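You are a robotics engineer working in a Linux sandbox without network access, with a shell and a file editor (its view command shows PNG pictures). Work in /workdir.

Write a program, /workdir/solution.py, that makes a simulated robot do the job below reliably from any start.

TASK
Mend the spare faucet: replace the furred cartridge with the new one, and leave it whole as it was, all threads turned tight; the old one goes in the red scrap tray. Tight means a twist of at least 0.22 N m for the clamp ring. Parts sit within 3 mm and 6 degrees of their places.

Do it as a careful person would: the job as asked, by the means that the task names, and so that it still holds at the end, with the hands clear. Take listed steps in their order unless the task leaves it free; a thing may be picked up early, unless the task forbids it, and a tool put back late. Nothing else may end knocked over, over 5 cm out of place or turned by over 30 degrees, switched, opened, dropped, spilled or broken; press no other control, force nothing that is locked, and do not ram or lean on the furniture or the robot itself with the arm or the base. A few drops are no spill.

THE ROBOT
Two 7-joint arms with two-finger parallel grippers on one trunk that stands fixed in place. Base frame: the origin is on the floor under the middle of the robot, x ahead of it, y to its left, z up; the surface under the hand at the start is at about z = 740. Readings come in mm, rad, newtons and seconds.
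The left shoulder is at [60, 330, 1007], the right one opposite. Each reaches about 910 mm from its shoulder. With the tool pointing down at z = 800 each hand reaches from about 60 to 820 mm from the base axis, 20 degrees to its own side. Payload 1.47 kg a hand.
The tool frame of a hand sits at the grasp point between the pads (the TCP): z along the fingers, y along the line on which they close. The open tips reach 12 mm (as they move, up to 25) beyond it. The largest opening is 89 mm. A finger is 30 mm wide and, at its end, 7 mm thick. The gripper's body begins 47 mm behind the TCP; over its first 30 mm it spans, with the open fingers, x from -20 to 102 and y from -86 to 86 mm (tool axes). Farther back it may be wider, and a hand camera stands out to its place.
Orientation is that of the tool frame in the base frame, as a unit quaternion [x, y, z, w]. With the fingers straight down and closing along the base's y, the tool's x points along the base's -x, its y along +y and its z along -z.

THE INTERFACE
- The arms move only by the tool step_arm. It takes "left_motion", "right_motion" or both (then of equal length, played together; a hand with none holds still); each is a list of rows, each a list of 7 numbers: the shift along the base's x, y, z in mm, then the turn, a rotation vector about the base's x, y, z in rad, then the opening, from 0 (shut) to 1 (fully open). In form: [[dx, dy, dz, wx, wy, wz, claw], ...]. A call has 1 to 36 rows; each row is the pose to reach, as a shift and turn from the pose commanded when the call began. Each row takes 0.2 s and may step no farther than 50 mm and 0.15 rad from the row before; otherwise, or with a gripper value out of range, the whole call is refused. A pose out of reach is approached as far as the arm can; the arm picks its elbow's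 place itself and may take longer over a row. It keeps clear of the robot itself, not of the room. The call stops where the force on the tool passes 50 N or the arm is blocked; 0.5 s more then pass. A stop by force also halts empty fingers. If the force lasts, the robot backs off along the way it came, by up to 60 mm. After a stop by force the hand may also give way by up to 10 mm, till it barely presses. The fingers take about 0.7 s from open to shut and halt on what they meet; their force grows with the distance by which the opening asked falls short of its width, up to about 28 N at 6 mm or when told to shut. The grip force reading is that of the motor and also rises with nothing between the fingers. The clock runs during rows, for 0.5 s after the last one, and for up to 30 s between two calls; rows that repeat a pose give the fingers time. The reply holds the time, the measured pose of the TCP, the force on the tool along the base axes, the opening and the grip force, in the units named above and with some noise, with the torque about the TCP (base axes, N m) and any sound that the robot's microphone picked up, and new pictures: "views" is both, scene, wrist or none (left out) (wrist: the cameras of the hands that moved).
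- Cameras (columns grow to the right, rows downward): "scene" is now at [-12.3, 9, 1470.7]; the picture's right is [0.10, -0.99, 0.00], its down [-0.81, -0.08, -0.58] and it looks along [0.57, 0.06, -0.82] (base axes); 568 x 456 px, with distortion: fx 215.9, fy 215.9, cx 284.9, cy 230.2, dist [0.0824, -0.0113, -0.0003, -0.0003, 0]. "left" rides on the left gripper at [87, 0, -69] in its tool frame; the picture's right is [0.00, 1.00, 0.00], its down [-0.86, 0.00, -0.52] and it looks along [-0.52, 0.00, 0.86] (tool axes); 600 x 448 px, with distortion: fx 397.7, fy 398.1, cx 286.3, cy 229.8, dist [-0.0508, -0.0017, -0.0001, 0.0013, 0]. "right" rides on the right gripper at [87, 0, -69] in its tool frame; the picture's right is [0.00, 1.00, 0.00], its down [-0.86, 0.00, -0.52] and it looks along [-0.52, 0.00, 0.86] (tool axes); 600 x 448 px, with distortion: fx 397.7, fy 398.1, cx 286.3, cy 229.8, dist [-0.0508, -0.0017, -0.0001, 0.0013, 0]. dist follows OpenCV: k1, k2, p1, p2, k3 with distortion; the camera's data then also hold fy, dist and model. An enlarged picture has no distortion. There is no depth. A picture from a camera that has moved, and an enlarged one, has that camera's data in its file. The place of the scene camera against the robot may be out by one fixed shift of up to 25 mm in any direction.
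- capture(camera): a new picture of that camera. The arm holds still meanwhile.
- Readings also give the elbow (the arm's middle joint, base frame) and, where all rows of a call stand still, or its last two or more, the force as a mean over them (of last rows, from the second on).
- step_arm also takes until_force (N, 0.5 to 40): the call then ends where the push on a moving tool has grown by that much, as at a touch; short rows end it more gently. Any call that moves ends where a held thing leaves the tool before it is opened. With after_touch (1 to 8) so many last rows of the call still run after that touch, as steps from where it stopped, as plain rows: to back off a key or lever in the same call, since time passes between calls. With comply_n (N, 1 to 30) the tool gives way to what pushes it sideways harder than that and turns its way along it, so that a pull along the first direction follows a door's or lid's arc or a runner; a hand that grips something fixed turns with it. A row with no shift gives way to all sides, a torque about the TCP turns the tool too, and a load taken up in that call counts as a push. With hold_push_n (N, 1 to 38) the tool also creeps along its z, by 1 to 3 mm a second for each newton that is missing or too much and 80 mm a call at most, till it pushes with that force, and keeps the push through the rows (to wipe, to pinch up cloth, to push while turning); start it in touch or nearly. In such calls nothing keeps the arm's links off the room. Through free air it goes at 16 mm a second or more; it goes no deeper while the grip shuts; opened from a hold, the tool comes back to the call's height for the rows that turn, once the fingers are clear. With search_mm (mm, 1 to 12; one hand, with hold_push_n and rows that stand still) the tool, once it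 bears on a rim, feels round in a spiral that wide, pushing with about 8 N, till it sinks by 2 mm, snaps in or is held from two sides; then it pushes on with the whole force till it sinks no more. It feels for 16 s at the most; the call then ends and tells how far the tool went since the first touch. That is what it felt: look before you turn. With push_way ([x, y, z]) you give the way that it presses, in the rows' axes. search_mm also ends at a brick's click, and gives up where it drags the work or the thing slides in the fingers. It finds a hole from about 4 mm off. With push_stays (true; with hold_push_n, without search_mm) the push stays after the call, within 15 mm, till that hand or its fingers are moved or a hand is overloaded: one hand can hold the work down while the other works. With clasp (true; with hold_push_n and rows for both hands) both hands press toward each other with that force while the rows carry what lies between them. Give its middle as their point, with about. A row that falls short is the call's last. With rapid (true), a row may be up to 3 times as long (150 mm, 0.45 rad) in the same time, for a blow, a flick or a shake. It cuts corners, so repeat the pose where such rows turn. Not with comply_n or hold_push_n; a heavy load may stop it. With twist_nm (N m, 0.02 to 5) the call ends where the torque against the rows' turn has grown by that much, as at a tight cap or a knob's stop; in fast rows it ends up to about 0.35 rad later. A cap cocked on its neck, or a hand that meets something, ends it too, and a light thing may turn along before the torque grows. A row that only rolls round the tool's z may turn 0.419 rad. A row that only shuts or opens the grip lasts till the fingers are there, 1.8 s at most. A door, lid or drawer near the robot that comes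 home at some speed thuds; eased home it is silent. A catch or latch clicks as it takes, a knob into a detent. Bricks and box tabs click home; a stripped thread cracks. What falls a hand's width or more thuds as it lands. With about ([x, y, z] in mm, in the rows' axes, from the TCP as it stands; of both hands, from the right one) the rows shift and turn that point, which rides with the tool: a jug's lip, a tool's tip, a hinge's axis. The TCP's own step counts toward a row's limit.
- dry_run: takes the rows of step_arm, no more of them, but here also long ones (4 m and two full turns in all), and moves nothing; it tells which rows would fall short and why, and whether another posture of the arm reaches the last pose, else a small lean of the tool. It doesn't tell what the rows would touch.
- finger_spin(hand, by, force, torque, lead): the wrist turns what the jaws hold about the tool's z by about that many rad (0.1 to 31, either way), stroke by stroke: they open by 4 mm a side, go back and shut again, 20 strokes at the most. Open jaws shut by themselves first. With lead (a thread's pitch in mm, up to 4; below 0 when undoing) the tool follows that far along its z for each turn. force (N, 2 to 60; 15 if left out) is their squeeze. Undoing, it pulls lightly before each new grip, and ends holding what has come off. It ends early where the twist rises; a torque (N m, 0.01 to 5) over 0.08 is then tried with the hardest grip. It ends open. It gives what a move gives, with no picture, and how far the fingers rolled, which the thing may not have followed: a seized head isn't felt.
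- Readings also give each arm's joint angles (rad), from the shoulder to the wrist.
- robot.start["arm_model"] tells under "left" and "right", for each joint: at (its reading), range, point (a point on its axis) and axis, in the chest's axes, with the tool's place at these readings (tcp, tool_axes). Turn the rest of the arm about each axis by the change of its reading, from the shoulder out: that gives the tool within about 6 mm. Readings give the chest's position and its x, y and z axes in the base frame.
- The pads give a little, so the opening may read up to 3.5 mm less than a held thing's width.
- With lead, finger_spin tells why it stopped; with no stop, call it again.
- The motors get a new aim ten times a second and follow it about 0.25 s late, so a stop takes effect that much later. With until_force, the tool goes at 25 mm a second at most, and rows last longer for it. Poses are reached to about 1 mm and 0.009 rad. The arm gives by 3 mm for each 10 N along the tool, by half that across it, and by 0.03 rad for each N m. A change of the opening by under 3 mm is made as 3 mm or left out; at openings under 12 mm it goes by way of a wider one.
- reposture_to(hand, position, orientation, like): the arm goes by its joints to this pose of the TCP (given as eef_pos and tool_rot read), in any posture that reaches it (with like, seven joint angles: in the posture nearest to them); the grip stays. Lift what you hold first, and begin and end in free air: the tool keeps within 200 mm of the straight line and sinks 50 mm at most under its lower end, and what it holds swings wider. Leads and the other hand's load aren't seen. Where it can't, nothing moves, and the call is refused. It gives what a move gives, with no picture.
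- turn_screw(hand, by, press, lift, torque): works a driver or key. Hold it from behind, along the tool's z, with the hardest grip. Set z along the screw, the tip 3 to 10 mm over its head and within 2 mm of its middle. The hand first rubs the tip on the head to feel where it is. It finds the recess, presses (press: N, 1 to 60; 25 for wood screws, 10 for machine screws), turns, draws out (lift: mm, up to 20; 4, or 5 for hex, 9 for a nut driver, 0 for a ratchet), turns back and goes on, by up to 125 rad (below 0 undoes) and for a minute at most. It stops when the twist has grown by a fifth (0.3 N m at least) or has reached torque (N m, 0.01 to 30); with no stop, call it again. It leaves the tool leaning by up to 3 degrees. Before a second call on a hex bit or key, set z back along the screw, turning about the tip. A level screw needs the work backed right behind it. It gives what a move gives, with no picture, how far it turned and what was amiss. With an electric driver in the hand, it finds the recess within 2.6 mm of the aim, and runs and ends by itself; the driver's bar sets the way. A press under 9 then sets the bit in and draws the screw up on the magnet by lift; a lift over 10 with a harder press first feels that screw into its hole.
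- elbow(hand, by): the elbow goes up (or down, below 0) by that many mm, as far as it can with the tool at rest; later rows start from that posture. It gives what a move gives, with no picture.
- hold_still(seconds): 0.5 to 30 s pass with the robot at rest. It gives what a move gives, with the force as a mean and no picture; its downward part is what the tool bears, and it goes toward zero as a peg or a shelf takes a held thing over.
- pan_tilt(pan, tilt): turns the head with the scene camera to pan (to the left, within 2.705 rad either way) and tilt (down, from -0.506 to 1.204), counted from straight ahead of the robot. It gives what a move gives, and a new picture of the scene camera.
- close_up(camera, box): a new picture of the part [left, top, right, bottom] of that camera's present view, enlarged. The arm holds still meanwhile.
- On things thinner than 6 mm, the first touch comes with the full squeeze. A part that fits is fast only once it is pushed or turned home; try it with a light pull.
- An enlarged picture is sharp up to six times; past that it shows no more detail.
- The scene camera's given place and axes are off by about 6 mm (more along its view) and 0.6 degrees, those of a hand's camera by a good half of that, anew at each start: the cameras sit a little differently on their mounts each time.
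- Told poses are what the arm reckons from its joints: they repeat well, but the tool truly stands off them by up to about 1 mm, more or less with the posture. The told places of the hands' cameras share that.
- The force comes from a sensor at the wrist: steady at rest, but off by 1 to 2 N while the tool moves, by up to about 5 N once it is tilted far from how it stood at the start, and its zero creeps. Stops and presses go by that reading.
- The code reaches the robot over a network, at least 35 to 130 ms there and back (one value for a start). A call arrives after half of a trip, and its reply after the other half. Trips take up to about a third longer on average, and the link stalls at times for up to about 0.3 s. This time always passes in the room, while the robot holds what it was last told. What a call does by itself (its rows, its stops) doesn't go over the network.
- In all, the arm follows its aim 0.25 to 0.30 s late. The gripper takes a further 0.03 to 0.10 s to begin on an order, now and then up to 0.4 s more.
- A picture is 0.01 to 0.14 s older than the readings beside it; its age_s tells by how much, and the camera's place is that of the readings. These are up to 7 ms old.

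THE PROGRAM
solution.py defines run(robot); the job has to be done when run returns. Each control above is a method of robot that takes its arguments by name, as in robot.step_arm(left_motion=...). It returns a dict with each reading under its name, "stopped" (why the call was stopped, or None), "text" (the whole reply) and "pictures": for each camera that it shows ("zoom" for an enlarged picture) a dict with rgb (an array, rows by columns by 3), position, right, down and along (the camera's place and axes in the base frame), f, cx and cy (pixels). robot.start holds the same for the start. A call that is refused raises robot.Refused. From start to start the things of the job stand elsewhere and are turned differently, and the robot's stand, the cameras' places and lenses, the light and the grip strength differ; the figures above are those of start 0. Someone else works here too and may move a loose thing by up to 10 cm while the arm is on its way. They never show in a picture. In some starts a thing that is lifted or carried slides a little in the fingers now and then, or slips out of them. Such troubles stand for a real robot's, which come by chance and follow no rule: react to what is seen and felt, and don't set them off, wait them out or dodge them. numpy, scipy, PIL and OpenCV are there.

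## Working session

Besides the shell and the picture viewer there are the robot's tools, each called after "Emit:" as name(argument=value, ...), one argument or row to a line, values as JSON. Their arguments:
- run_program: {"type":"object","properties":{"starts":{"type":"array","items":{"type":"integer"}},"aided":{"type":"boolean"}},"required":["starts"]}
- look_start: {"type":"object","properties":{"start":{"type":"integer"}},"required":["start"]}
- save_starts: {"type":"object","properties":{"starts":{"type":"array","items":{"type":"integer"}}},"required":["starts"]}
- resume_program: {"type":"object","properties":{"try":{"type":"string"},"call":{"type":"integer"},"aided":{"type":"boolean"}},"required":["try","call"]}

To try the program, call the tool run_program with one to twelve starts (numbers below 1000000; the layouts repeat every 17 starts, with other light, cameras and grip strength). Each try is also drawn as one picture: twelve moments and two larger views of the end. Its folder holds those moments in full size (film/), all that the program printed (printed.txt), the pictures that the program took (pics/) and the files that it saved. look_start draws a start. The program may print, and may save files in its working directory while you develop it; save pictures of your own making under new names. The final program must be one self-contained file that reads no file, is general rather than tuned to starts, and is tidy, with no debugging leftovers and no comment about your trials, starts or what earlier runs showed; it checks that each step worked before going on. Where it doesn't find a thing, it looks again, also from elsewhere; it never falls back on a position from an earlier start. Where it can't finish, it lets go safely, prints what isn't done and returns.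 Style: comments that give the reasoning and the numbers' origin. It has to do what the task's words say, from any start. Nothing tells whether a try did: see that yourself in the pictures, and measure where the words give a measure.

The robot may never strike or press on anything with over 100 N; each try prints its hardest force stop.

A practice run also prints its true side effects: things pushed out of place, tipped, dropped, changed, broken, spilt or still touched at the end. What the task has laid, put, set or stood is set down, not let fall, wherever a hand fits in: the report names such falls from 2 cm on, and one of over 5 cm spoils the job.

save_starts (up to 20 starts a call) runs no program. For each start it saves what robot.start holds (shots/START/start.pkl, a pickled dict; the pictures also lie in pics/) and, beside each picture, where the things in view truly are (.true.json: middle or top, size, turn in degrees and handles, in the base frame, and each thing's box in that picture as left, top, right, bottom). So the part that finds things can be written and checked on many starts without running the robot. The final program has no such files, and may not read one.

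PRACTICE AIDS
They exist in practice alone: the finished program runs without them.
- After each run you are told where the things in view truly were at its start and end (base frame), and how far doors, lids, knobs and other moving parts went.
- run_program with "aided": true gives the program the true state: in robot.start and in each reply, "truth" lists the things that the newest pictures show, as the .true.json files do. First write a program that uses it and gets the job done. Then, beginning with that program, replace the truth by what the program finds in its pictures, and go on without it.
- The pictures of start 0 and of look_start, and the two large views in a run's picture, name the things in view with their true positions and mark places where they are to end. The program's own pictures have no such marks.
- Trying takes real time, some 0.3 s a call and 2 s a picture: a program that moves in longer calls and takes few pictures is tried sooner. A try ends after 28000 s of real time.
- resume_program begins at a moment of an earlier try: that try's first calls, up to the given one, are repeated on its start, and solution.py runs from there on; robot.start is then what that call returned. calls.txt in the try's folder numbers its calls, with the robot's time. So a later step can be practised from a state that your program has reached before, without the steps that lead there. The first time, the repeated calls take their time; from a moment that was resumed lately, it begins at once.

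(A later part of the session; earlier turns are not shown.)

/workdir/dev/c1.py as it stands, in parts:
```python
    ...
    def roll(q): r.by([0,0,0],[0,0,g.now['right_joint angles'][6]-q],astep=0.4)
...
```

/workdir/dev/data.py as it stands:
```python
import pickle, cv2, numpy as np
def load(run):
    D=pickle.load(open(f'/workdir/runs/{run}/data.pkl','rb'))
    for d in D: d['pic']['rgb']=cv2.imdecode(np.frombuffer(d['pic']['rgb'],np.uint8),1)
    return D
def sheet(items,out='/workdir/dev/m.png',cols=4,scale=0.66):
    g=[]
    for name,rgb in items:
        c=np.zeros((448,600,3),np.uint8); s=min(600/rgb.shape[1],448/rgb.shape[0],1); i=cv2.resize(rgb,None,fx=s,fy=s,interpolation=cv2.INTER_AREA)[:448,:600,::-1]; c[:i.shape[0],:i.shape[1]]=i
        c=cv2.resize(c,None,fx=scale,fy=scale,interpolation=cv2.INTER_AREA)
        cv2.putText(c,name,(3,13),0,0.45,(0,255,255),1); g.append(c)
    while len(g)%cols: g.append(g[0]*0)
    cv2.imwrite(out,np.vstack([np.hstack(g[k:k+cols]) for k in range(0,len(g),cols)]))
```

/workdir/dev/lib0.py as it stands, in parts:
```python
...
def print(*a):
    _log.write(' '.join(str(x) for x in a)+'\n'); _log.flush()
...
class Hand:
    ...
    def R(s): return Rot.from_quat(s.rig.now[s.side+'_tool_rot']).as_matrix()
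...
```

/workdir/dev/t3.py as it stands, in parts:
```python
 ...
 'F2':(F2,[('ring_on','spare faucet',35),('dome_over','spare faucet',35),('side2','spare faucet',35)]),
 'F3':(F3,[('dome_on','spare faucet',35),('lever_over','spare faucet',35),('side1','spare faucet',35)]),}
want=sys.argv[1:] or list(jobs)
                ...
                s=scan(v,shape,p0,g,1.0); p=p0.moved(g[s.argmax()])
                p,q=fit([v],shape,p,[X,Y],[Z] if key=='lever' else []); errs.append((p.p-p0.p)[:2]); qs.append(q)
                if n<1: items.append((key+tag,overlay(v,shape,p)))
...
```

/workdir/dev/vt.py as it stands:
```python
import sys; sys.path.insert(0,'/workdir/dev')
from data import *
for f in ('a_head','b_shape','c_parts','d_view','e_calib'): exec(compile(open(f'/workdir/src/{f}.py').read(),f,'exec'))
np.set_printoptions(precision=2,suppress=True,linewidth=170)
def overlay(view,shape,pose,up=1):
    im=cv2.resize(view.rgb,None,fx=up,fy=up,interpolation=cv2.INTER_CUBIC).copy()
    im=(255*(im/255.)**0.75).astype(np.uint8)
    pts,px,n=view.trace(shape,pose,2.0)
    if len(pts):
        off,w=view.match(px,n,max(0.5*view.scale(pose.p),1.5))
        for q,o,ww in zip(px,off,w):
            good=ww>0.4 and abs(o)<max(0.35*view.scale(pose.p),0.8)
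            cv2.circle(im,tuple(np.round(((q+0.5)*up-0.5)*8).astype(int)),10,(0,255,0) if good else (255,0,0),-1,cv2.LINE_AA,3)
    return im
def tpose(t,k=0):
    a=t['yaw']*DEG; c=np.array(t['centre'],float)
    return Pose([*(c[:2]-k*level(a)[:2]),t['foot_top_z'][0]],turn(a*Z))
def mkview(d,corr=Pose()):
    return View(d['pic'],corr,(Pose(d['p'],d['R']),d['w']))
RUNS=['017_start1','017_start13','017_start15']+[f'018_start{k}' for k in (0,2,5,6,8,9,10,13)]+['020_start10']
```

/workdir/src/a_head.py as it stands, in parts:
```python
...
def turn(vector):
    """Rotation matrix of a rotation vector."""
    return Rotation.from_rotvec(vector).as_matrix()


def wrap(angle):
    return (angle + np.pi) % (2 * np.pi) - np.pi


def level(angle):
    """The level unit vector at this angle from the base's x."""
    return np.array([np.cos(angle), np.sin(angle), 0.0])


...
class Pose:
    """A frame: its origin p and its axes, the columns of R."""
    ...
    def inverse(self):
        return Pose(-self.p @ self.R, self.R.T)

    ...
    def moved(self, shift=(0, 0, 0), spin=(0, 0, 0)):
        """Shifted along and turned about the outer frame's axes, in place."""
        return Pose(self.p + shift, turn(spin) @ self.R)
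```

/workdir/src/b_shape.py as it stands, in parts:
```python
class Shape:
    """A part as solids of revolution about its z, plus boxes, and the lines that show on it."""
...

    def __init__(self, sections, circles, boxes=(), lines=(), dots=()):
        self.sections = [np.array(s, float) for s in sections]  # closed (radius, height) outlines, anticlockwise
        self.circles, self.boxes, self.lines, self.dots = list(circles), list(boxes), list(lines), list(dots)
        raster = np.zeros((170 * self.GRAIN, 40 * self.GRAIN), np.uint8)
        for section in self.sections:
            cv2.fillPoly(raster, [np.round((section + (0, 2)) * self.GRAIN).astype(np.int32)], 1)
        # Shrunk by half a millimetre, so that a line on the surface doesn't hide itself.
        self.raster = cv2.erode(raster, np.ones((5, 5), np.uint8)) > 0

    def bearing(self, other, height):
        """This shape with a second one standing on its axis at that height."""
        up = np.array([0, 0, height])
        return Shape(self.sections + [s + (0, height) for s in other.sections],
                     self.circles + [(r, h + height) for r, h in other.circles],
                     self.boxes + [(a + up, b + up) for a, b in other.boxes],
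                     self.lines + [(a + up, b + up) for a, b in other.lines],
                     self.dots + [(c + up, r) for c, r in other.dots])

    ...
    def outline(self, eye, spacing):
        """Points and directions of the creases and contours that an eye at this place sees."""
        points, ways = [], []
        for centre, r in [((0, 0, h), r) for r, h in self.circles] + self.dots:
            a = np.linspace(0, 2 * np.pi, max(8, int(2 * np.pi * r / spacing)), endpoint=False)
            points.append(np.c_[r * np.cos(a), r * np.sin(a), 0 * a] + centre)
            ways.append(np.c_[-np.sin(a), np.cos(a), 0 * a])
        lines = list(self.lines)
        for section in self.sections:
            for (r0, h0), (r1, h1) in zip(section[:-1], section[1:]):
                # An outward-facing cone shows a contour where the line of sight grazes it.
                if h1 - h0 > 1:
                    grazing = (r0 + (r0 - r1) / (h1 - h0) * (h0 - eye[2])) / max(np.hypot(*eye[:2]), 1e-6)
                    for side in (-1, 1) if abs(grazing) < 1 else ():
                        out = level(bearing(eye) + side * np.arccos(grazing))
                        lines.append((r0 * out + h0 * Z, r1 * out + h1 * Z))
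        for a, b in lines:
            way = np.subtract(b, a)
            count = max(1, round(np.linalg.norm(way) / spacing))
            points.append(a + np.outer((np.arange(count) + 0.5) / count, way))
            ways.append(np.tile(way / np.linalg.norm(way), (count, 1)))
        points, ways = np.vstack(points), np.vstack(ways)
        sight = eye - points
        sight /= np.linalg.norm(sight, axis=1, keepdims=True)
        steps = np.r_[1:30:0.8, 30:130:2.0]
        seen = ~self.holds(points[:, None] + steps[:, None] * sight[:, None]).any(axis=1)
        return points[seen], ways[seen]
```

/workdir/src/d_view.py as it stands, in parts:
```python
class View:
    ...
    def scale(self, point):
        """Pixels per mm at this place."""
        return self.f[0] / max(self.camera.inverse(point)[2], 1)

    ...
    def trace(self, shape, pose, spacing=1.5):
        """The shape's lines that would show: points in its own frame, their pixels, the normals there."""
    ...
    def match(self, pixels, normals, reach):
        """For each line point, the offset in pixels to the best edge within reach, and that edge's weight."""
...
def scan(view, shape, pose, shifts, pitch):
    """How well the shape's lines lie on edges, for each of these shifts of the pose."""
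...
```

View /workdir/dev/m.png

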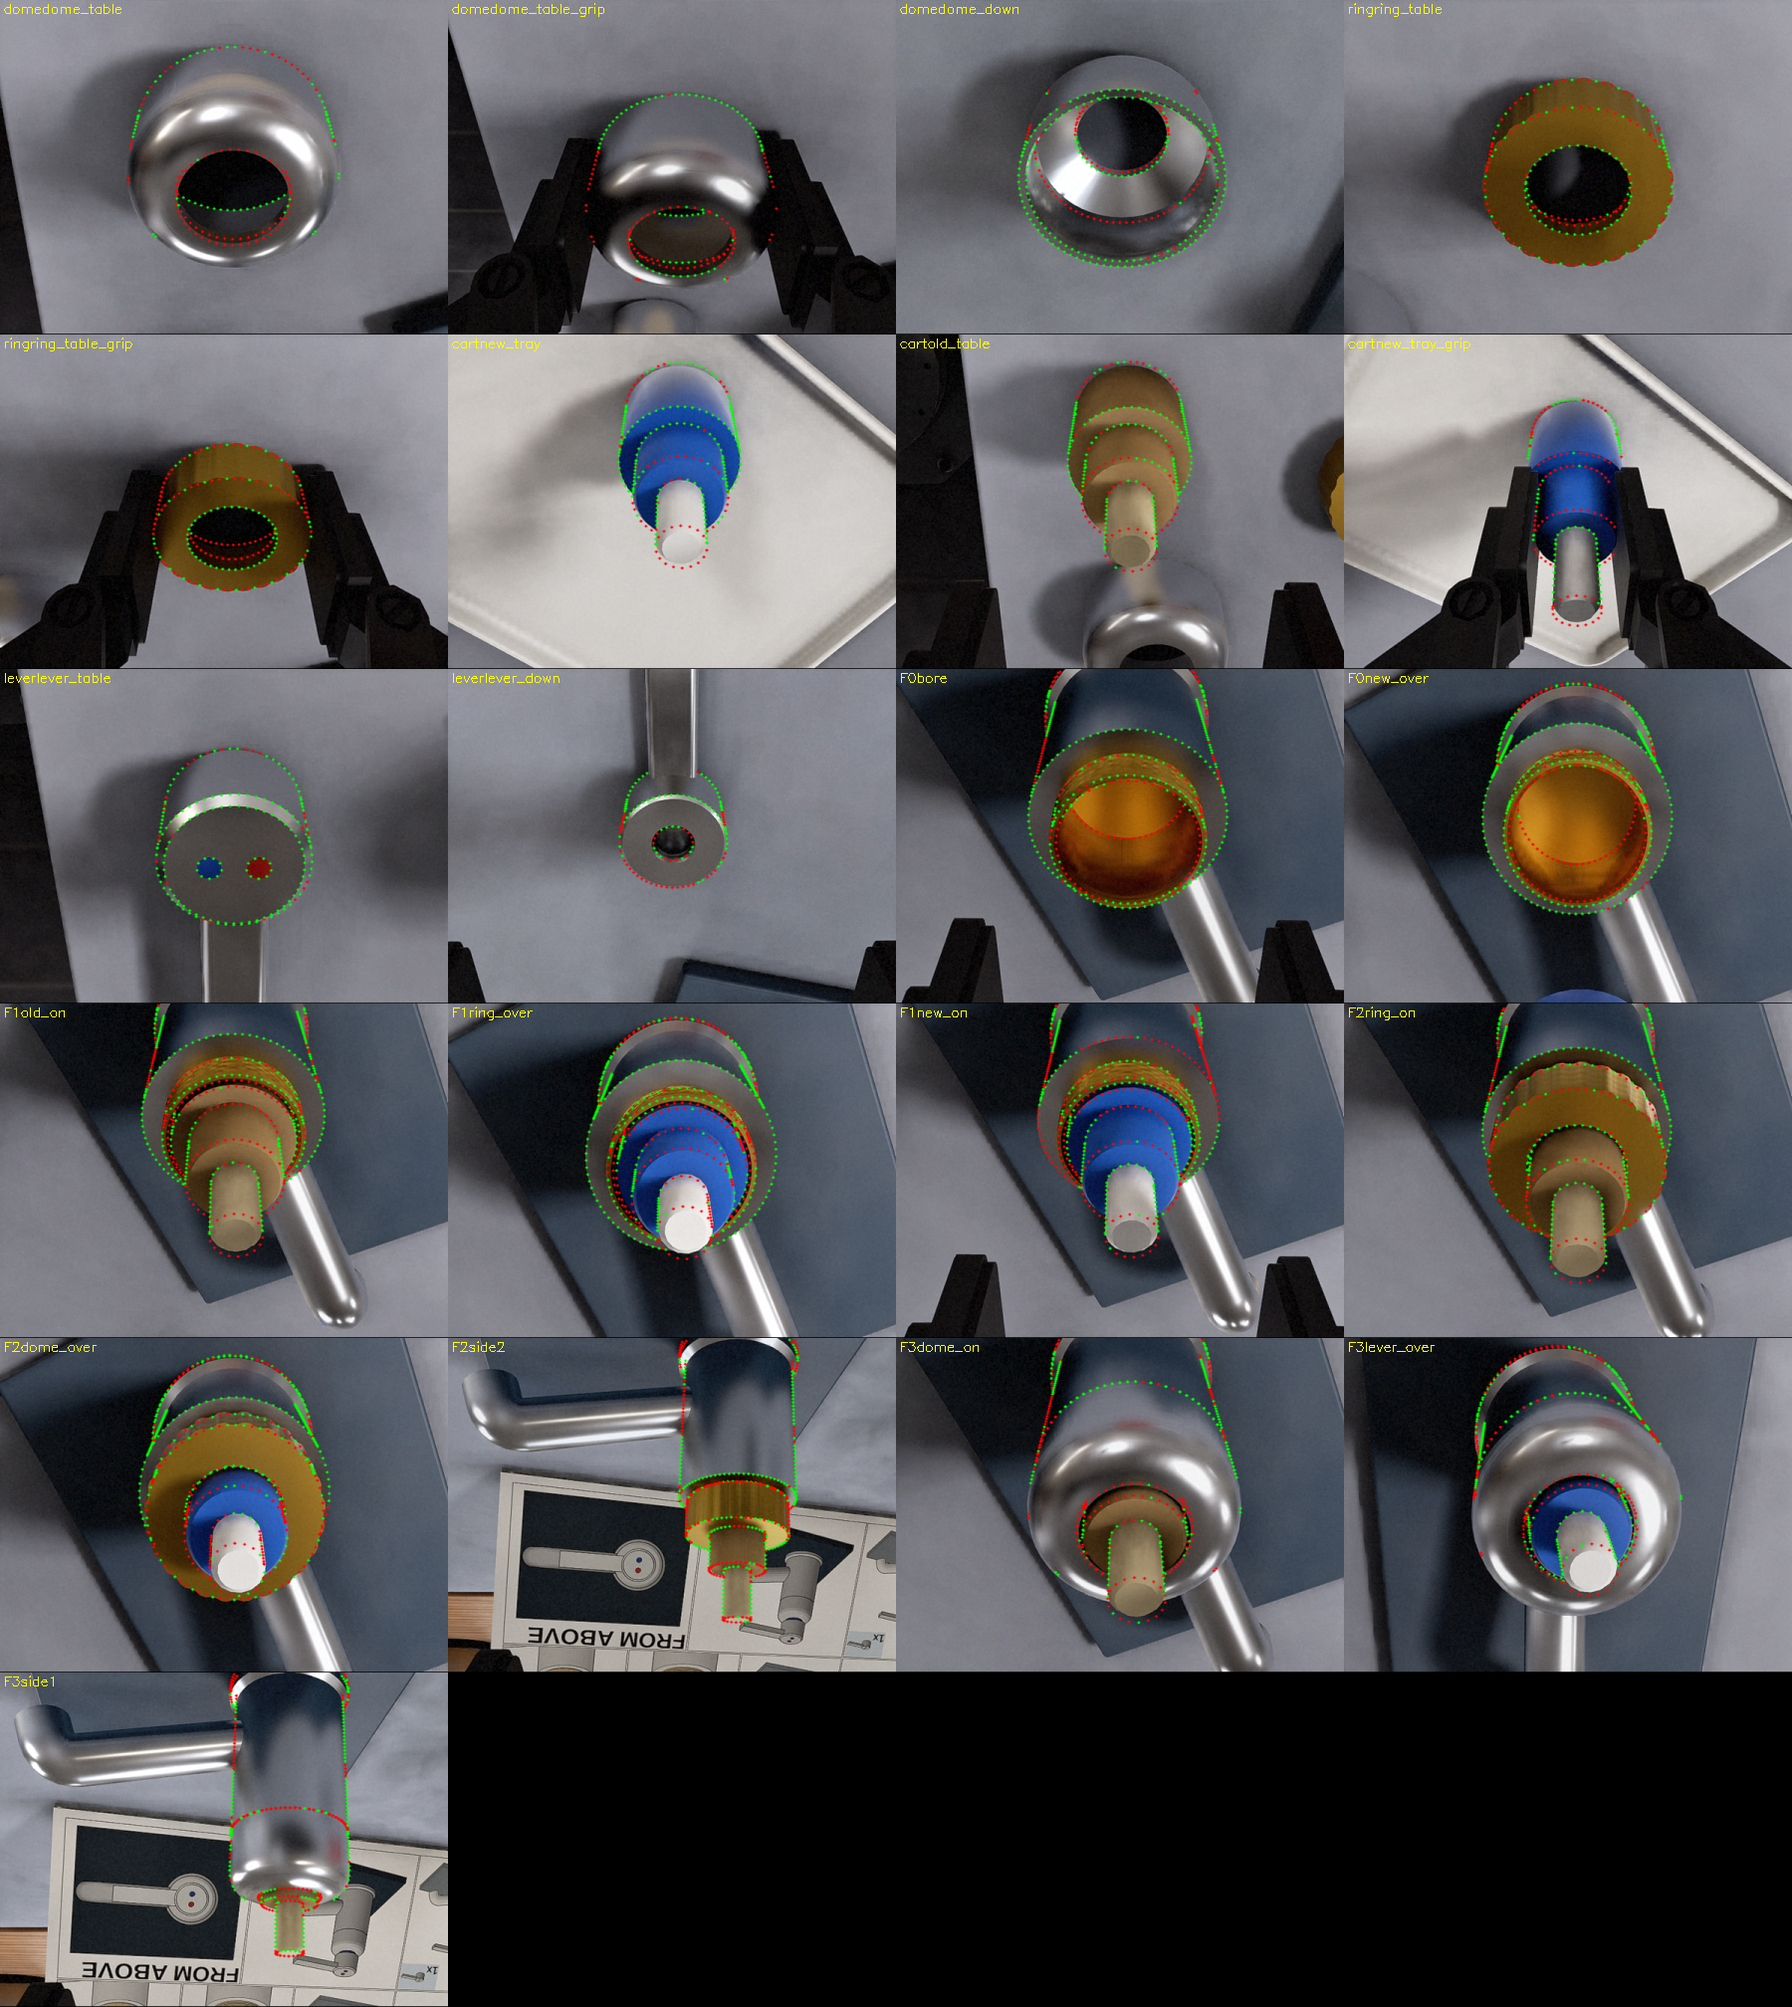

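```bash
cd /workdir; python3 - <<'E'
s=open('src/b_shape.py').read()
s=s.replace('''    def __init__(self, sections, circles, boxes=(), lines=(), dots=()):
        self.sections = [np.array(s, float) for s in sections]  # closed (radius, height) outlines, anticlockwise
        self.circles, self.boxes, self.lines, self.dots = list(circles), list(boxes), list(lines), list(dots)
''','''    def __init__(self, sections, circles, shoulders=(), boxes=(), lines=(), dots=()):
        self.sections = [np.array(s, float) for s in sections]  # closed (radius, height) outlines, anticlockwise
        self.circles = list(circles)  # (radius, height) of creases
        self.shoulders = list(shoulders)  # (radius, height, rounding): the centre line of a rounded upper edge
        self.boxes, self.lines = list(boxes), list(lines)  # pairs of corners; pairs of ends
        self.dots = list(dots)  # (centre, radius) of level marks
''')
s=s.replace('''                     self.boxes + [(a''','''                     self.shoulders + [(r, h + height, k) for r, h, k in other.shoulders],
                     self.boxes + [(a''')
old=s[s.index("        lines = list(self.lines)"):s.index("        for a, b in lines:")]
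new='''        for r, h, rounding in self.shoulders:
            # A rounded edge shows a contour where its normal is square to the line of sight.
            a = np.linspace(0, 2 * np.pi, int(2 * np.pi * (r + rounding) / spacing), endpoint=False)
            out = np.c_[np.cos(a), np.sin(a), 0 * a]
            across, up = out @ eye - r, eye[2] - h
            rise = np.arctan2(up, across) - np.sign(up) * np.arccos(rounding / np.hypot(across, up))
            rim = out * (r + rounding * np.cos(rise))[:, None] + np.outer(h + rounding * np.sin(rise), Z)
            way = np.roll(rim, -1, 0) - np.roll(rim, 1, 0)
            real = (rise > 0) & (rise < np.pi / 2)
            points.append(rim[real])
            ways.append((way / np.linalg.norm(way, axis=1, keepdims=True))[real])
        lines = list(self.lines)
        for section in self.sections:
            for (r0, h0), (r1, h1) in zip(section[:-1], section[1:]):
                if r0 == r1 and h1 - h0 > 4 and np.hypot(*eye[:2]) > r0:  # an outer wall, grazed on both sides
                    for side in (-1, 1):
                        out = r0 * level(bearing(eye) + side * np.arccos(r0 / np.hypot(*eye[:2])))
                        lines.append((out + h0 * Z, out + h1 * Z))
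'''
s=s.replace(old,new)
open('src/b_shape.py','w').write(s)
E
cat > src/c_parts.py <<'E'

def tip_reach(opening):
    """How far the finger tips stand beyond the TCP; they swing on arcs as they shut."""
    return np.interp(opening, (0, 12, 26, 38, 46, 54, 70, 89), (24.3, 25.3, 25, 24.5, 23.4, 22.3, 18.7, 12.2))

def frame(x0, x1, y, z):
    corners = [(x0, -y, z), (x1, -y, z), (x1, y, z), (x0, y, z)]
    return [(np.array(a), np.array(b)) for a, b in zip(corners, corners[1:] + corners[:1])]

LEVER = Shape([[(7.3, 0), (18, 0), (19, 1), (19, 26), (17, 28), (0, 28), (0, 20), (7.3, 20)]],
              [(17, 28), (19, 25.8), (19, 1), (18, 0), (7.3, 0)],
              boxes=[((15, -8.8, 17.5), (85, 8.8, 25))], lines=frame(18, 85, 8.5, 24.5)[:3] + frame(18, 85, 8.5, 18)[:3],
              dots=[((0, 6, 28.2), 3), ((0, -6, 28.2), 3)])
DOME = Shape([[(25, 0), (27, 0), (27, 22), (26.3, 25.4), (24.4, 28.4), (21.4, 30.3), (18, 31), (13.5, 31), (13.5, 29.5), (25, 20)]],
             [(13.5, 31), (13.5, 29.5), (25, 0), (27, 0), (25, 20)], shoulders=[(18, 22, 9)])
RING = Shape([[(20, 0), (23.5, 0), (23.5, 16), (13.1, 16), (13.1, 11), (20, 11)]],
             [(23.5, 16), (13.1, 16), (13.1, 11), (23.5, 0), (20, 0)])
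CARTRIDGE = Shape([[(0, 0), (16.5, 0), (17.5, 1), (17.5, 35.5), (12.5, 35.5), (12.5, 55), (11.5, 56), (6, 56), (6, 77), (5, 78), (0, 78)]],
                  [(17.5, 1), (17.5, 35.5), (12.5, 35.5), (12.5, 55), (11.5, 56), (6, 56), (6, 77), (5, 78)])
BODY = Shape([[(0, 12), (30, 12), (30, 16), (27, 18), (27, 88), (20, 88), (20, 100), (19.2, 100), (19.2, 66), (0, 66)]],
             [(30, 12), (30, 16), (27, 18), (27, 88), (20, 88), (20, 100), (19.2, 100), (19.2, 66)],
             lines=frame(-55, 125, 70, 12), boxes=[((20, -10, 45), (110, 10, 75))])
E
sed -i "s/'F3':(F3/'F4':(F4,[('lever_on','spare faucet',35),('side0','spare faucet',35),('lever_on_wide','spare faucet',35),('high','spare faucet',35)]),'F3':(F3/; s/\[Z\] if key=='lever' else/[Z] if key=='lever' or key[0]=='F' else/" dev/t3.py
python3 dev/t3.py dome lever cart F0 F4
```

```text
dome dome_table 10 mean [0.01 0.01] max [1.64 1.13] q [0.47 0.55]
dome dome_table_grip 9 mean [-0.39 -0.19] max [1.42 1.13] q [0.38 0.44]
dome dome_down 3 mean [ 0.22 -0.79] max [0.32 1.  ] q [0.64 0.66]
    circle (13.5, 31) n 1204 hit 0.9 -> [13.43 31.  ]
    circle (13.5, 29.5) n 951 hit 0.24 -> [13.49 30.71]
    circle (25, 0) n 775 hit 0.82 -> [24.99  0.02]
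    circle (27, 0) n 1368 hit 0.76 -> [27.07 -0.07]
    circle (25, 20) n 403 hit 0.05 -> [24.15 20.01]
lever lever_table 10 mean [ 0.07 -0.59] max [0.82 5.57] q [0.59 0.78]
lever lever_down 3 mean [-0.41 -0.63] max [0.85 1.3 ] q [0.58 0.64]
    circle (17, 28) n 670 hit 0.87 -> [17.01 28.08]
    circle (19, 25.8) n 848 hit 0.8 -> [18.97 25.7 ]
    circle (19, 1) n 587 hit 0.81 -> [18.98  1.05]
    circle (18, 0) n 317 hit 0.55 -> [18.18 -0.5 ]
    circle (7.3, 0) n 90 hit 0.37 -> [7.51 0.59]
cart new_tray 9 mean [-0.07  0.24] max [0.69 1.13] q [0.63 0.66]
cart old_table 9 mean [-0.09  0.43] max [1.24 1.65] q [0.57 0.63]
cart new_tray_grip 9 mean [-0.15  0.06] max [1.44 1.29] q [0.42 0.48]
    circle (17.5, 1) n 989 hit 0.66 -> [17.36  1.19]
    circle (17.5, 35.5) n 1096 hit 0.88 -> [17.45 35.08]
    circle (12.5, 35.5) n 709 hit 0.61 -> [12.55 35.52]
    circle (12.5, 55) n 1086 hit 0.31 -> [12.31 54.71]
    circle (11.5, 56) n 1045 hit 0.68 -> [11.57 56.15]
    circle (6, 56) n 402 hit 0.84 -> [ 6.02 56.18]
    circle (6, 77) n 675 hit 0.25 -> [ 5.88 76.66]
    circle (5, 78) n 540 hit 0.19 -> [ 4.6  78.17]
F0 bore 9 mean [0.2  0.02] max [1.51 1.66] q [0.5  0.58]
F0 new_over 9 mean [0.17 0.15] max [1.66 1.79] q [0.6  0.69]
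    circle (30, 12) n 697 hit 0.75 -> [30.04 15.72]
    circle (30, 16) n 783 hit 0.91 -> [30.06 16.49]
    circle (27, 18) n 569 hit 0.86 -> [27.   19.85]
    circle (27, 88) n 2034 hit 0.88 -> [27.02 88.06]
    circle (20, 88) n 1494 hit 0.28 -> [20.17 87.73]
    circle (20, 100) n 1494 hit 0.87 -> [20.   99.97]
    circle (19.2, 100) n 1440 hit 0.58 -> [ 18.98 100.21]
    circle (19.2, 66) n 795 hit 0.09 -> [19.2  63.58]
F4 lever_on 12 mean [ 0.19 -0.26] max [1.26 1.55] q [0.58 0.67]
F4 side0 1 mean [ 0.18 -0.89] max [0.18 0.89] q [0.39 0.39]
F4 lever_on_wide 12 mean [-0.   -0.13] max [1.25 1.67] q [0.46 0.55]
F4 high 11 mean [0.13 0.4 ] max [1.39 1.89] q [0.48 0.55]
    circle (30, 12) n 1577 hit 0.49 -> [30.03 13.34]
    circle (30, 16) n 1731 hit 0.73 -> [30.12 16.67]
    circle (27, 18) n 1193 hit 0.59 -> [26.87 19.44]
    circle (27, 88) n 3332 hit 0.43 -> [26.77 87.36]
    circle (12.5, 121) n 33 hit 0.01 -> [ 11.89 121.74]
    circle (11.5, 122) n 12 hit 0.42 -> [ 11.55 122.31]
    circle (23.5, 106) n 2 hit 0.0 -> [ 23.5 106. ]
    circle (13.5, 119) n 59 hit 0.78 -> [ 13.39 118.91]
    circle (13.5, 117.5) n 12 hit 0.2 -> [ 13.35 118.43]
    circle (17, 152) n 2414 hit 0.62 -> [ 16.93 151.84]
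    circle (19, 149.8) n 2654 hit 0.65 -> [ 19.02 149.76]
    circle (19, 125) n 1342 hit 0.48 -> [ 19.07 124.83]
    circle (18, 124) n 301 hit 0.04 -> [ 18.88 124.59]
```

View /workdir/dev/m.png

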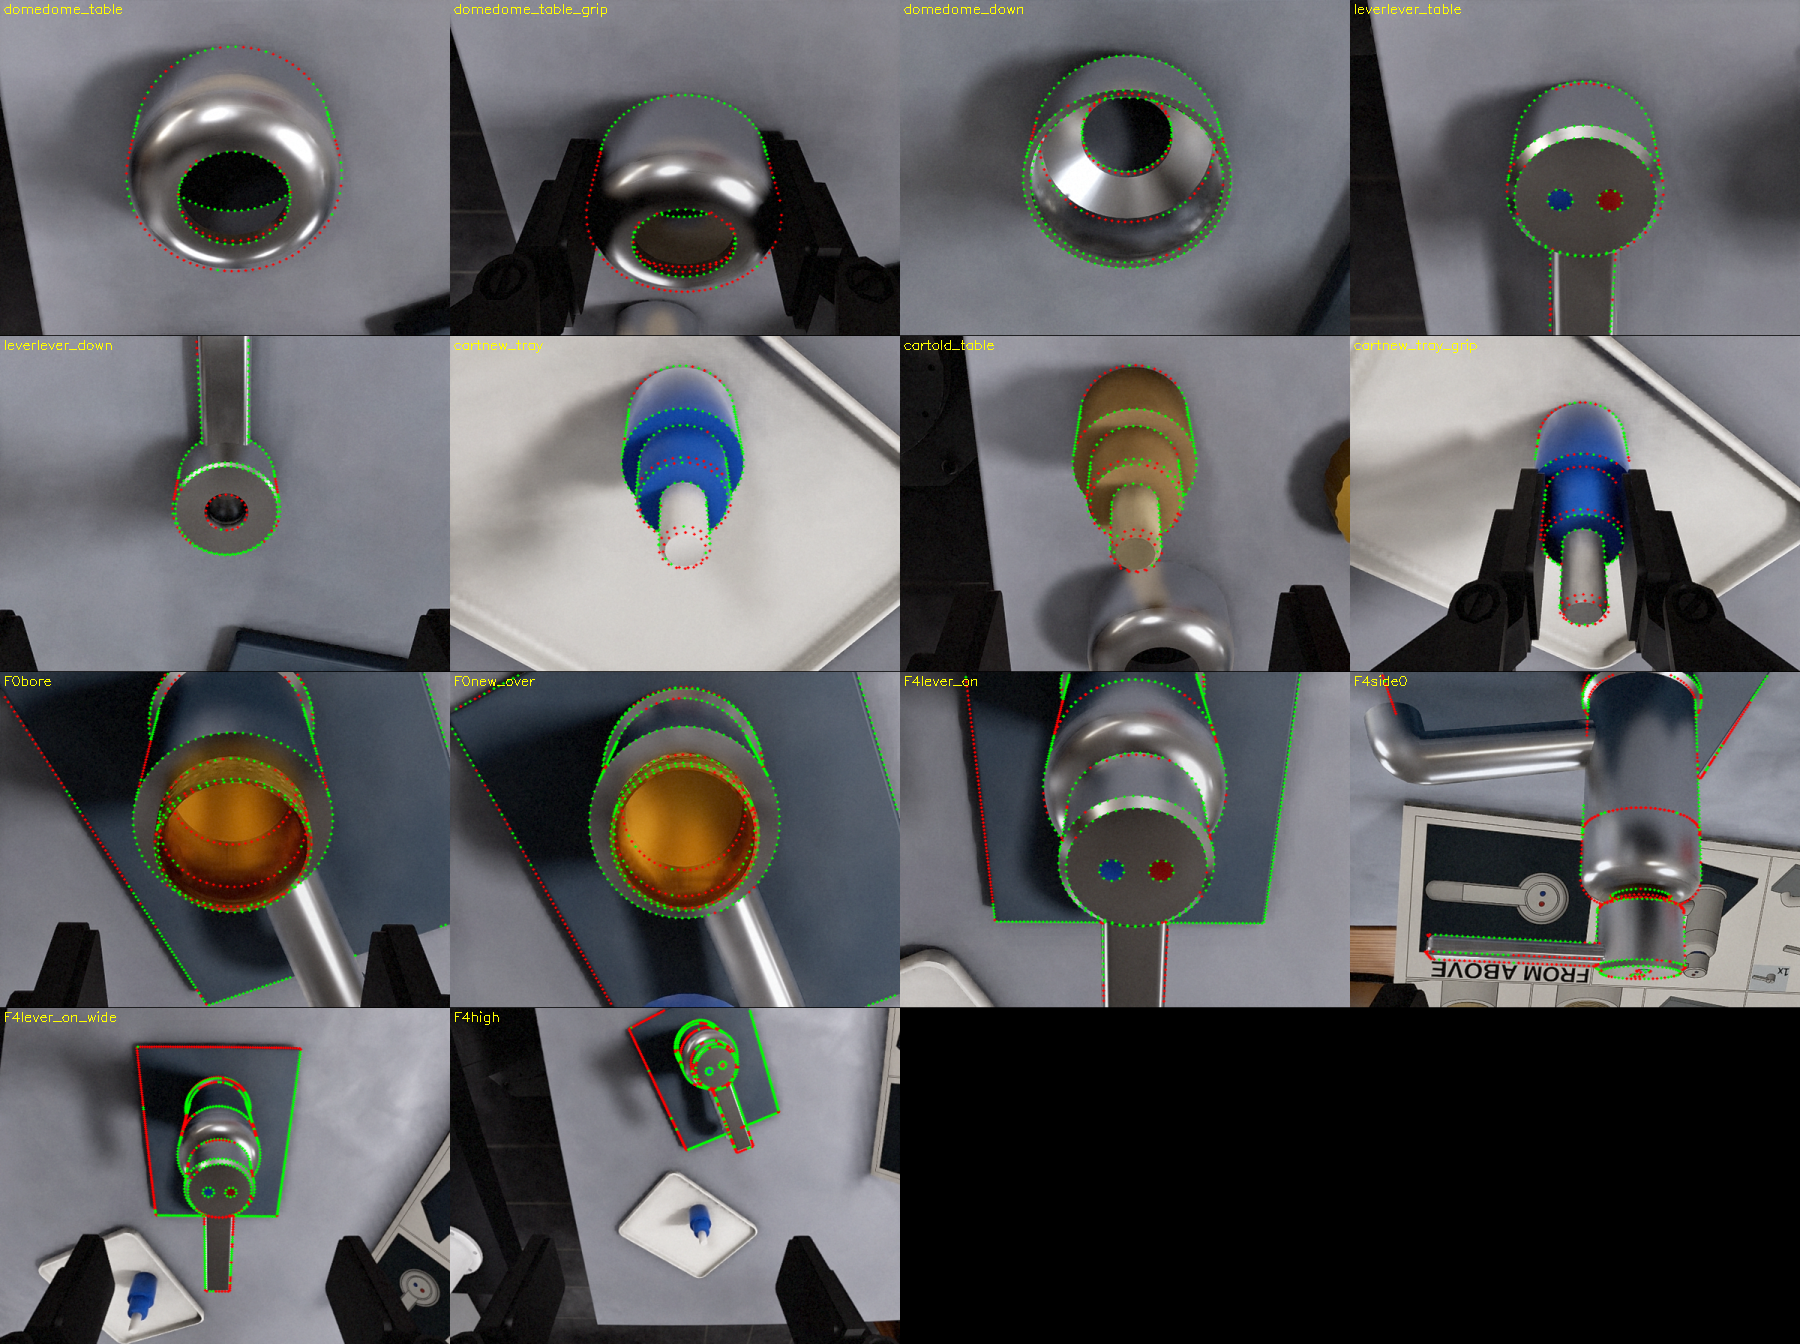

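```bash
cd /workdir; cat > dev/t4.py <<'E'
exec(open('/workdir/dev/vt.py').read())
C=pickle.load(open('/workdir/dev/corr.pkl','rb'))
FLIP=turn(np.pi*X)
ALL={run:load(run) for run in RUNS}
def sets(shape,tags,name,k,spin):
    out=[]
    for run in RUNS:
        for d in ALL[run]:
            if d['tag'] not in tags: continue
            t=d['truth'][name]; v=mkview(d,Pose(*C[run])); p0=tpose(t,k)
            if t['tilt']==180: p0=Pose([*p0.p[:2],t['foot_top_z'][1]],p0.R@FLIP)
            elif t['tilt']>3: continue
            g=np.mgrid[-8:8.1:1,-8:8.1:1,0:1].reshape(3,-1).T
            p=p0.moved(g[scan(v,shape,p0,g,1.0).argmax()]); p,q=fit([v],shape,p,[X,Y],spin); out.append((v,p))
            if np.abs(p.p-p0.p).max()>2.5: print('BIG',run,d['tag'],p.p-p0.p,q,t)
    return out
def hit(S,shape):
    n=h=0
    for v,p in S:
        pts,px,nr=v.trace(shape,p)
        if len(pts)==0: continue
        off,w=v.match(px,nr,0.6*v.scale(p.p)); n+=len(w); h+=(w*np.exp(-(off/v.scale(p.p)/0.25)**2)).sum()
    return h/max(n,1)
def only(base,**kw):
    s=Shape([np.array([(0,0),(0,.1),(.1,0)])],kw.pop('circles',[]),**kw); s.raster=base.raster; return s
S=sets(DOME,['dome_table'],'dome cover',0,[])
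res=[(round(hit(S,only(DOME,shoulders=[(R-k,H-k,k)])),2),R,H,k) for k in (8,9,10,11,12) for R in (26.5,27) for H in (30.5,31,31.5)]
print(sorted(res)[::-1][:5])
S=sets(DOME,['dome_down'],'dome cover',0,[])
print(sorted([(round(hit(S,only(DOME,circles=[(r,h)])),2),r,h) for r in np.arange(22,25.1,.5) for h in np.arange(16,26,.5)])[::-1][:5])
print(sorted([(round(hit(S,only(DOME,circles=[(r,h)])),2),r,h) for r in (13,13.5,14) for h in np.arange(26,30,.5)])[::-1][:5])
S=sets(LEVER,['lever_down'],'faucet lever',33,[Z])
print(sorted([(round(hit(S,only(LEVER,circles=[(r,h)])),2),r,h) for r in np.arange(6,9.1,.25) for h in (0,.5,1,1.5,2)])[::-1][:6])
S2=sets(LEVER,['lever_table_wide','lever_table','cal','lever_on'],'faucet lever',33,[Z])
for SS in (S,S2[::3]):
  print(sorted([(round(hit(SS,only(LEVER,lines=[(np.array((20,s*y,h)),np.array((83,s*y,h))) for s in(-1,1)])),2),y,h) for y in np.arange(6,9.6,.5) for h in np.arange(17,26.1,1)])[::-1][:8])
E
time python3 dev/t4.py 2>&1 | sed 's/np.float64//g'
```

```text
[((0.46), 26.5, 30.5, 9), ((0.44), 27, 31, 11), ((0.42), 27, 30.5, 10), ((0.42), 26.5, 31.5, 10), ((0.39), 27, 31.5, 12)]
[((0.75), (24.5), (21.0)), ((0.67), (24.5), (21.5)), ((0.58), (25.0), (22.0)), ((0.52), (24.0), (20.0)), ((0.51), (24.0), (20.5))]
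[((0.87), 13.5, (27.5)), ((0.79), 13.5, (27.0)), ((0.62), 13.5, (28.0)), ((0.5), 13.5, (26.5)), ((0.42), 13, (29.5))]
[((0.74), (7.75), 0), ((0.51), (7.5), 1), ((0.5), (7.75), 0.5), ((0.5), (7.5), 0.5), ((0.46), (7.25), 2), ((0.46), (7.0), 1.5)]
BIG 018_start2 lever_table_wide [-7.59 -6.09  0.  ] 0.2616662123334039 {'name': 'faucet lever', 'centre': [497.0, -64.0, 754.0], 'size': [104.0, 38.0, 28.0], 'yaw': -87.0, 'tilt': 1, 'foot_top_z': [739.0, 769.0]}
BIG 018_start2 lever_table [-0.05 -5.57  0.  ] 0.5948784013917701 {'name': 'faucet lever', 'centre': [505.0, -46.0, 754.0], 'size': [104.0, 38.0, 28.0], 'yaw': -84.0, 'tilt': 2, 'foot_top_z': [738.0, 769.0]}
[((0.59), (7.5), (17.0)), ((0.58), (6.5), (17.0)), ((0.56), (8.5), (18.0)), ((0.48), (7.0), (21.0)), ((0.47), (8.5), (21.0)), ((0.46), (8.5), (19.0)), ((0.44), (8.0), (20.0)), ((0.44), (7.0), (20.0))]
[((0.55), (8.5), (24.0)), ((0.54), (8.5), (23.0)), ((0.5), (8.5), (25.0)), ((0.5), (8.5), (22.0)), ((0.44), (8.5), (21.0)), ((0.42), (7.5), (24.0)), ((0.41), (8.5), (26.0)), ((0.41), (7.0), (25.0))]
real	0m12.124s
user	0m11.042s
sys	0m1.240s
```

```bash
cd /workdir; cat > src/c_parts.py <<'E'

def tip_reach(opening):
    """How far the finger tips stand beyond the TCP; they swing on arcs as they shut."""
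    return np.interp(opening, (0, 12, 26, 38, 46, 54, 70, 89), (24.3, 25.3, 25, 24.5, 23.4, 22.3, 18.7, 12.2))

def frame(x0, x1, y, z):
    corners = [(x0, -y, z), (x1, -y, z), (x1, y, z), (x0, y, z)]
    return [(np.array(a), np.array(b)) for a, b in zip(corners, corners[1:] + corners[:1])]

LEVER = Shape([[(7.7, 0), (18, 0), (19, 1), (19, 26), (17, 28), (0, 28), (0, 20), (6.5, 20), (6.5, 2)]],
              [(17, 28), (19, 25.8), (19, 1), (18, 0), (7.7, 0)],
              boxes=[((15, -8.8, 17.5), (85, 8.8, 24.5))], lines=frame(18, 84.5, 8.5, 24)[:3] + frame(18, 84.5, 8.5, 18)[:3],
              dots=[((0, 6, 28.2), 3), ((0, -6, 28.2), 3)])
DOME = Shape([[(25, 0), (27, 0), (27, 20), (26.2, 24.2), (23.8, 27.8), (20.2, 30.2), (16, 31), (13.5, 31), (13.5, 27.5), (24.5, 21)]],
             [(13.5, 31), (13.5, 27.5), (25, 0), (27, 0), (24.5, 21)], shoulders=[(16, 20, 11)])
RING = Shape([[(20, 0), (23.5, 0), (23.5, 16), (13.1, 16), (13.1, 11), (20, 11)]],
             [(23.5, 16), (13.1, 16), (13.1, 11), (23.5, 0), (20, 0)])
CARTRIDGE = Shape([[(0, 0), (16.5, 0), (17.5, 1), (17.5, 35), (12.5, 35), (12.5, 54.5), (11.5, 56), (6, 56), (6, 76), (4.5, 78), (0, 78)]],
                  [(17.5, 1), (17.5, 35), (12.5, 35), (12.5, 54.5), (11.5, 56), (6, 56), (6, 76), (4.5, 78)])
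BODY = Shape([[(0, 12), (30, 12), (30, 17), (27, 20), (27, 88), (20, 88), (20, 100), (19, 100), (19, 66), (0, 66)]],
             [(30, 17), (27, 20), (27, 88), (20, 100), (19, 100)],
             lines=frame(-55, 125, 70, 12), boxes=[((20, -10, 45), (110, 10, 75))])
E
cat > dev/t5.py <<'E'
exec(open('/workdir/dev/vt.py').read())
C=pickle.load(open('/workdir/dev/corr.pkl','rb'))
import time
DOWN=np.diag([-1.,1,-1])
J={'lever':(LEVER,'faucet lever',33,27),'dome':(DOME,'dome cover',0,24.5),'ring':(RING,'clamp ring',0,25),'new':(CARTRIDGE,'new cartridge',0,63),'old':(CARTRIDGE,'furred cartridge',0,63)}
items=[]
for key,(shape,name,k,hg) in J.items():
  for run in RUNS[:-1]:
    for d in load(run):
        if not(d['tag'].startswith(key) and 'held' in d['tag']) or d['w']<5: continue
        t=d['truth'][name]; v=mkview(d,Pose(*C[run])); tool=Pose(d['p'],d['R']); t0=time.time()
        nom=tool@Pose([0,0,hg],DOWN)
        g=np.mgrid[-8:8.1:1,0:1,-4:20:1].reshape(3,-1).T@tool.R.T
        c=[]
        for tilt in (-20,-10,0,10,20):
            piv=nom(np.array([0,0,hg-12]))
            p=nom.moved(spin=tilt*DEG*tool.R[:,1]); p=p.moved(piv-p(np.array([0,0,hg-12])))
            s=scan(v,shape,p,g,1.0); c.append((s.max(),p.moved(g[s.argmax()])))
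        c.sort(key=lambda x:-x[0])
        p,q=max((fit([v],shape,p,tool.R.T,[tool.R[:,1],tool.R[:,0]]+([tool.R[:,2]] if key=='lever' else [])) for s,p in c[:3]),key=lambda x:x[1])
        rel=nom.inverse@p; tr=nom.inverse(tpose(t,k).p)
        rv=Rotation.from_matrix(rel.R).as_rotvec()/DEG
        print(f"{run[4:]:8s} {d['tag']:17s} q={q:.2f}",rel.p.round(1),'rot',rv.round(1),'| truth',tr.round(1),t['tilt'],round(wrap(t['yaw']*DEG-nom.yaw)/DEG) if k else '',round(time.time()-t0,1))
        if q<0.42 or abs(rel.p-tr).max()>2.2: items.append((run+d['tag'],overlay(v,shape,p)))
if items: sheet(items[:12],cols=4,scale=0.75)
E
python3 dev/t5.py > dev/o.txt; awk 'NR%2==0' dev/o.txt | cut -c1-125
```

```text
start1   lever_table_held  q=0.68 [0.1 0.6 1. ] rot [ 0.2  0.2 -0.3] | truth [0.7 0.2 0.9] 0 0 0.1
start15  lever_on_held     q=0.72 [-0.8 -0.9  0.3] rot [-0.2  0.2  0.6] | truth [0.1 0.3 0.5] 0 0 0.1
start15  lever_held2       q=0.70 [-0.2 -1.   1. ] rot [-0.1  0.3  0.7] | truth [ 0.8 -0.3  0.8] 0 0 0.1
start0   lever_table_held  q=0.66 [-0.4 -0.4 -0.4] rot [ 0.3 -0.1 -0. ] | truth [0.4 0.2 0. ] 0 0 0.1
start2   lever_on_held     q=0.67 [0.9 0.7 0.6] rot [ 0.2  0.5 -0.1] | truth [ 1.  -0.7  0.4] 0 0 0.1
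start2   lever_held2       q=0.57 [-0.1  0.5  1. ] rot [-0.1  0.7  3.4] | truth [ 0.4 -0.8  1. ] 0 7 0.1
start5   lever_table_held  q=0.75 [-2.4 -0.3  0.4] rot [ 0.1  5.1 -0.6] | truth [-1.4  0.2 -6.8] 5 -1 0.1
start6   lever_on_held     q=0.69 [-1.7 -0.6 -0.3] rot [-0.1  4.5  0. ] | truth [-1.4 -0.  -6. ] 4 0 0.1
start9   lever_on_held     q=0.72 [-1.6 -0.2 -0.9] rot [-0.2  0.3 -0.5] | truth [-0.4  0.5 -1.4] 0 0 0.1
start9   lever_held2       q=0.67 [0.1 0.4 0.2] rot [-0.3 -0.1 -0.1] | truth [ 2.   0.6 -0.8] 1 1 0.1
start10  lever_table_held  q=0.62 [ 0.5  0.1 -0.1] rot [0.3 0.5 0.4] | truth [ 0.2  0.4 -0.2] 0 0 0.1
start13  lever_on_held     q=0.70 [ 1.2 -0.5  0.4] rot [0.3 0.1 0.1] | truth [ 0.9 -0.1  0. ] 0 0 0.1
start13  lever_held2       q=0.71 [ 1.1 -0.7 -0.4] rot [0.2 0.5 0.3] | truth [ 0.4 -0.4 -0.2] 0 0 0.1
start1   dome_table_held   q=0.59 [-1.7  0.5 -0.1] rot [ 0.6 -0.   0. ] | truth [-1.3  0.7 -0.7] 0  0.1
start15  dome_on_held      q=0.68 [-0.  -0.7  0.9] rot [ 0.2 -0.2  0. ] | truth [ 0.5  0.6 -0.3] 0  0.1
start15  dome_held2        q=0.66 [-0.1 -1.  -1.2] rot [-0.1 -0.9  0. ] | truth [ 0.3  0.1 -2.2] 1  0.1
start0   dome_table_held   q=0.62 [-1.2 -0.   1.2] rot [ 0.5 -0.3  0. ] | truth [-1.   0.2  1.1] 0  0.1
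start2   dome_on_held      q=0.61 [0.5 0.6 2. ] rot [ 0.  -0.1  0. ] | truth [ 0.2 -0.8  1. ] 0  0.1
start2   dome_held2        q=0.62 [-0.2  1.1  0.5] rot [ 0.4 -0.3 -0. ] | truth [-0.1 -0.7  0.1] 0  0.1
start5   dome_table_held   q=0.60 [ 0.6 -0.4  0.3] rot [0.1 0.2 0.1] | truth [ 0.2 -0.6 -0.2] 0  0.1
start6   dome_on_held      q=0.62 [-0.7 -0.4 -0.3] rot [-0.2 -0.3  0. ] | truth [-0.6  0.4 -0.4] 0  0.1
start9   dome_table_held   q=0.65 [-1.1  0.3 -0.2] rot [0.  0.1 0. ] | truth [ 0.7 -0.2 -0.6] 0  0.1
start10  dome_on_held      q=0.56 [0.5 0.5 0.5] rot [-0.2  1.  -0. ] | truth [-0.3  0.6  0.3] 0  0.1
start10  dome_held2        q=0.58 [-0.  -0.5 -0. ] rot [-0.2  0.2 -0. ] | truth [ 0.3 -0.8 -0.4] 0  0.1
start13  dome_table_held   q=0.63 [ 0.5 -0.4 -0.5] rot [-0.1  0.  -0. ] | truth [-0.6 -0.2 -0.3] 0  0.1
start1   ring_on_held      q=0.54 [-0.4  0.4  4.8] rot [ 0.1  0.1 -0. ] | truth [0.6 0.1 4. ] 0  0.1
start1   ring_held2        q=0.55 [-0.5  0.6  1.2] rot [ 0.1  0.  -0. ] | truth [0.9 0.  0.6] 0  0.1
start15  ring_table_held   q=0.60 [-0.4 -0.9  0.2] rot [ 0.3 -0.1 -0. ] | truth [ 0.9 -0.2 -0.9] 0  0.1
start0   ring_on_held      q=0.53 [-1.4 -0.3  3.2] rot [ 0.5 -0.3 -0. ] | truth [-0.9  0.2  3.1] 0  0.1
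start0   ring_held2        q=0.52 [ 0.6 -0.2  0.3] rot [ 0.4 -0.3 -0. ] | truth [1.  0.4 0.2] 0  0.1
start2   ring_table_held   q=0.54 [-0.6  0.7 -0.5] rot [ 0.6  0.1 -0.1] | truth [-0.2 -0.1 -1.1] 0  0.1
start5   ring_on_held      q=0.58 [ 0.7 -0.4  3.1] rot [ 0.4 -0.2 -0. ] | truth [-1.1 -0.3  2.8] 0  0.1
start5   ring_held2        q=0.64 [ 0.4 -0.8 -0.3] rot [ 0.  -0.1 -0. ] | truth [-0.4 -0.6 -0.1] 0  0.1
start6   ring_table_held   q=0.57 [ 0.3 -0.4  0.3] rot [ 0.1  0.1 -0. ] | truth [ 0.4 -0.1  0. ] 0  0.1
start9   ring_on_held      q=0.55 [-0.6  0.1  3.5] rot [-0.3 -0.   0. ] | truth [1.  0.3 3.1] 0  0.1
start9   ring_held2        q=0.55 [-1.8 -0.2 -0.1] rot [ 0.3 -0.1 -0.1] | truth [ 0.3  0.  -0.4] 0  0.1
start10  ring_table_held   q=0.58 [-0.6 -0.1  1.5] rot [-0.1  0.4  0. ] | truth [-0.8 -0.5  0.8] 0  0.0
start13  ring_on_held      q=0.60 [ 0.6 -0.2  1.8] rot [-0.1  0.1  0. ] | truth [0.3 1.  2.1] 0  0.1
start13  ring_held2        q=0.59 [ 0.6 -0.6 -0.4] rot [ 0.1 -0.4 -0. ] | truth [ 0.2 -0.2 -0.6] 0  0.0
start1   new_held2         q=0.63 [ 0.1  0.4 -0.2] rot [ 0.4 -0.7 -0. ] | truth [-0.   0.6  0.2] 0  0.1
start15  new_held2         q=0.28 [ 3.7 -1.  -6.8] rot [-0.9  2.2  0. ] | truth [ 0.5 -0.  -0.5] 0  0.1
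start0   new_held2         q=0.64 [-0.2 -0.4 -0.3] rot [-0.  -0.6  0. ] | truth [-0.  -0.4  0.2] 0  0.1
start2   new_held2         q=0.63 [0.1 0.5 0.4] rot [-0.1 -0.1  0. ] | truth [-0.1 -0.9  0.6] 0  0.1
start5   new_held2         q=0.66 [ 1.2 -0.6 -0.2] rot [ 0.  -0.2 -0. ] | truth [-0.2 -0.2  0. ] 0  0.1
start6   new_held2         q=0.62 [-1.9 -1.3 -0.4] rot [-0.1 -0.   0. ] | truth [-2.2 -1.3 -1.1] 1  0.1
start9   new_held2         q=0.66 [-0.6  0.1 -0.5] rot [ 0.2 -0.3 -0. ] | truth [ 0.9  0.7 -0.6] 0  0.1
start10  new_held2         q=0.64 [ 2.1 -0.1  0.3] rot [-0.2 -0.5 -0. ] | truth [ 1.1 -0.   0.3] 1  0.1
start13  new_held2         q=0.64 [-0.7 -1.  -0.5] rot [-0.2 -0.1  0. ] | truth [-2.2 -0.5 -0.3] 0  0.1
start15  old_on_held       q=0.65 [-0.3 -1.   0.4] rot [-0.1  0.2 -0. ] | truth [0.1 0.1 0.3] 0  0.1
start2   old_on_held       q=0.61 [ 0.5  0.7 -0.8] rot [ 0.1 -0.4 -0. ] | truth [ 0.2 -0.8 -0.8] 0  0.1
start6   old_on_held       q=0.53 [ 0.5 -0.1 -0. ] rot [ 0.2  0.4 -0. ] | truth [ 0.4  0.5 -0.3] 0  0.1
start10  old_on_held       q=0.56 [-0.2  0.1 -0.3] rot [-0.1  0.1  0. ] | truth [-0.6 -0.1 -0.2] 0  0.1
```

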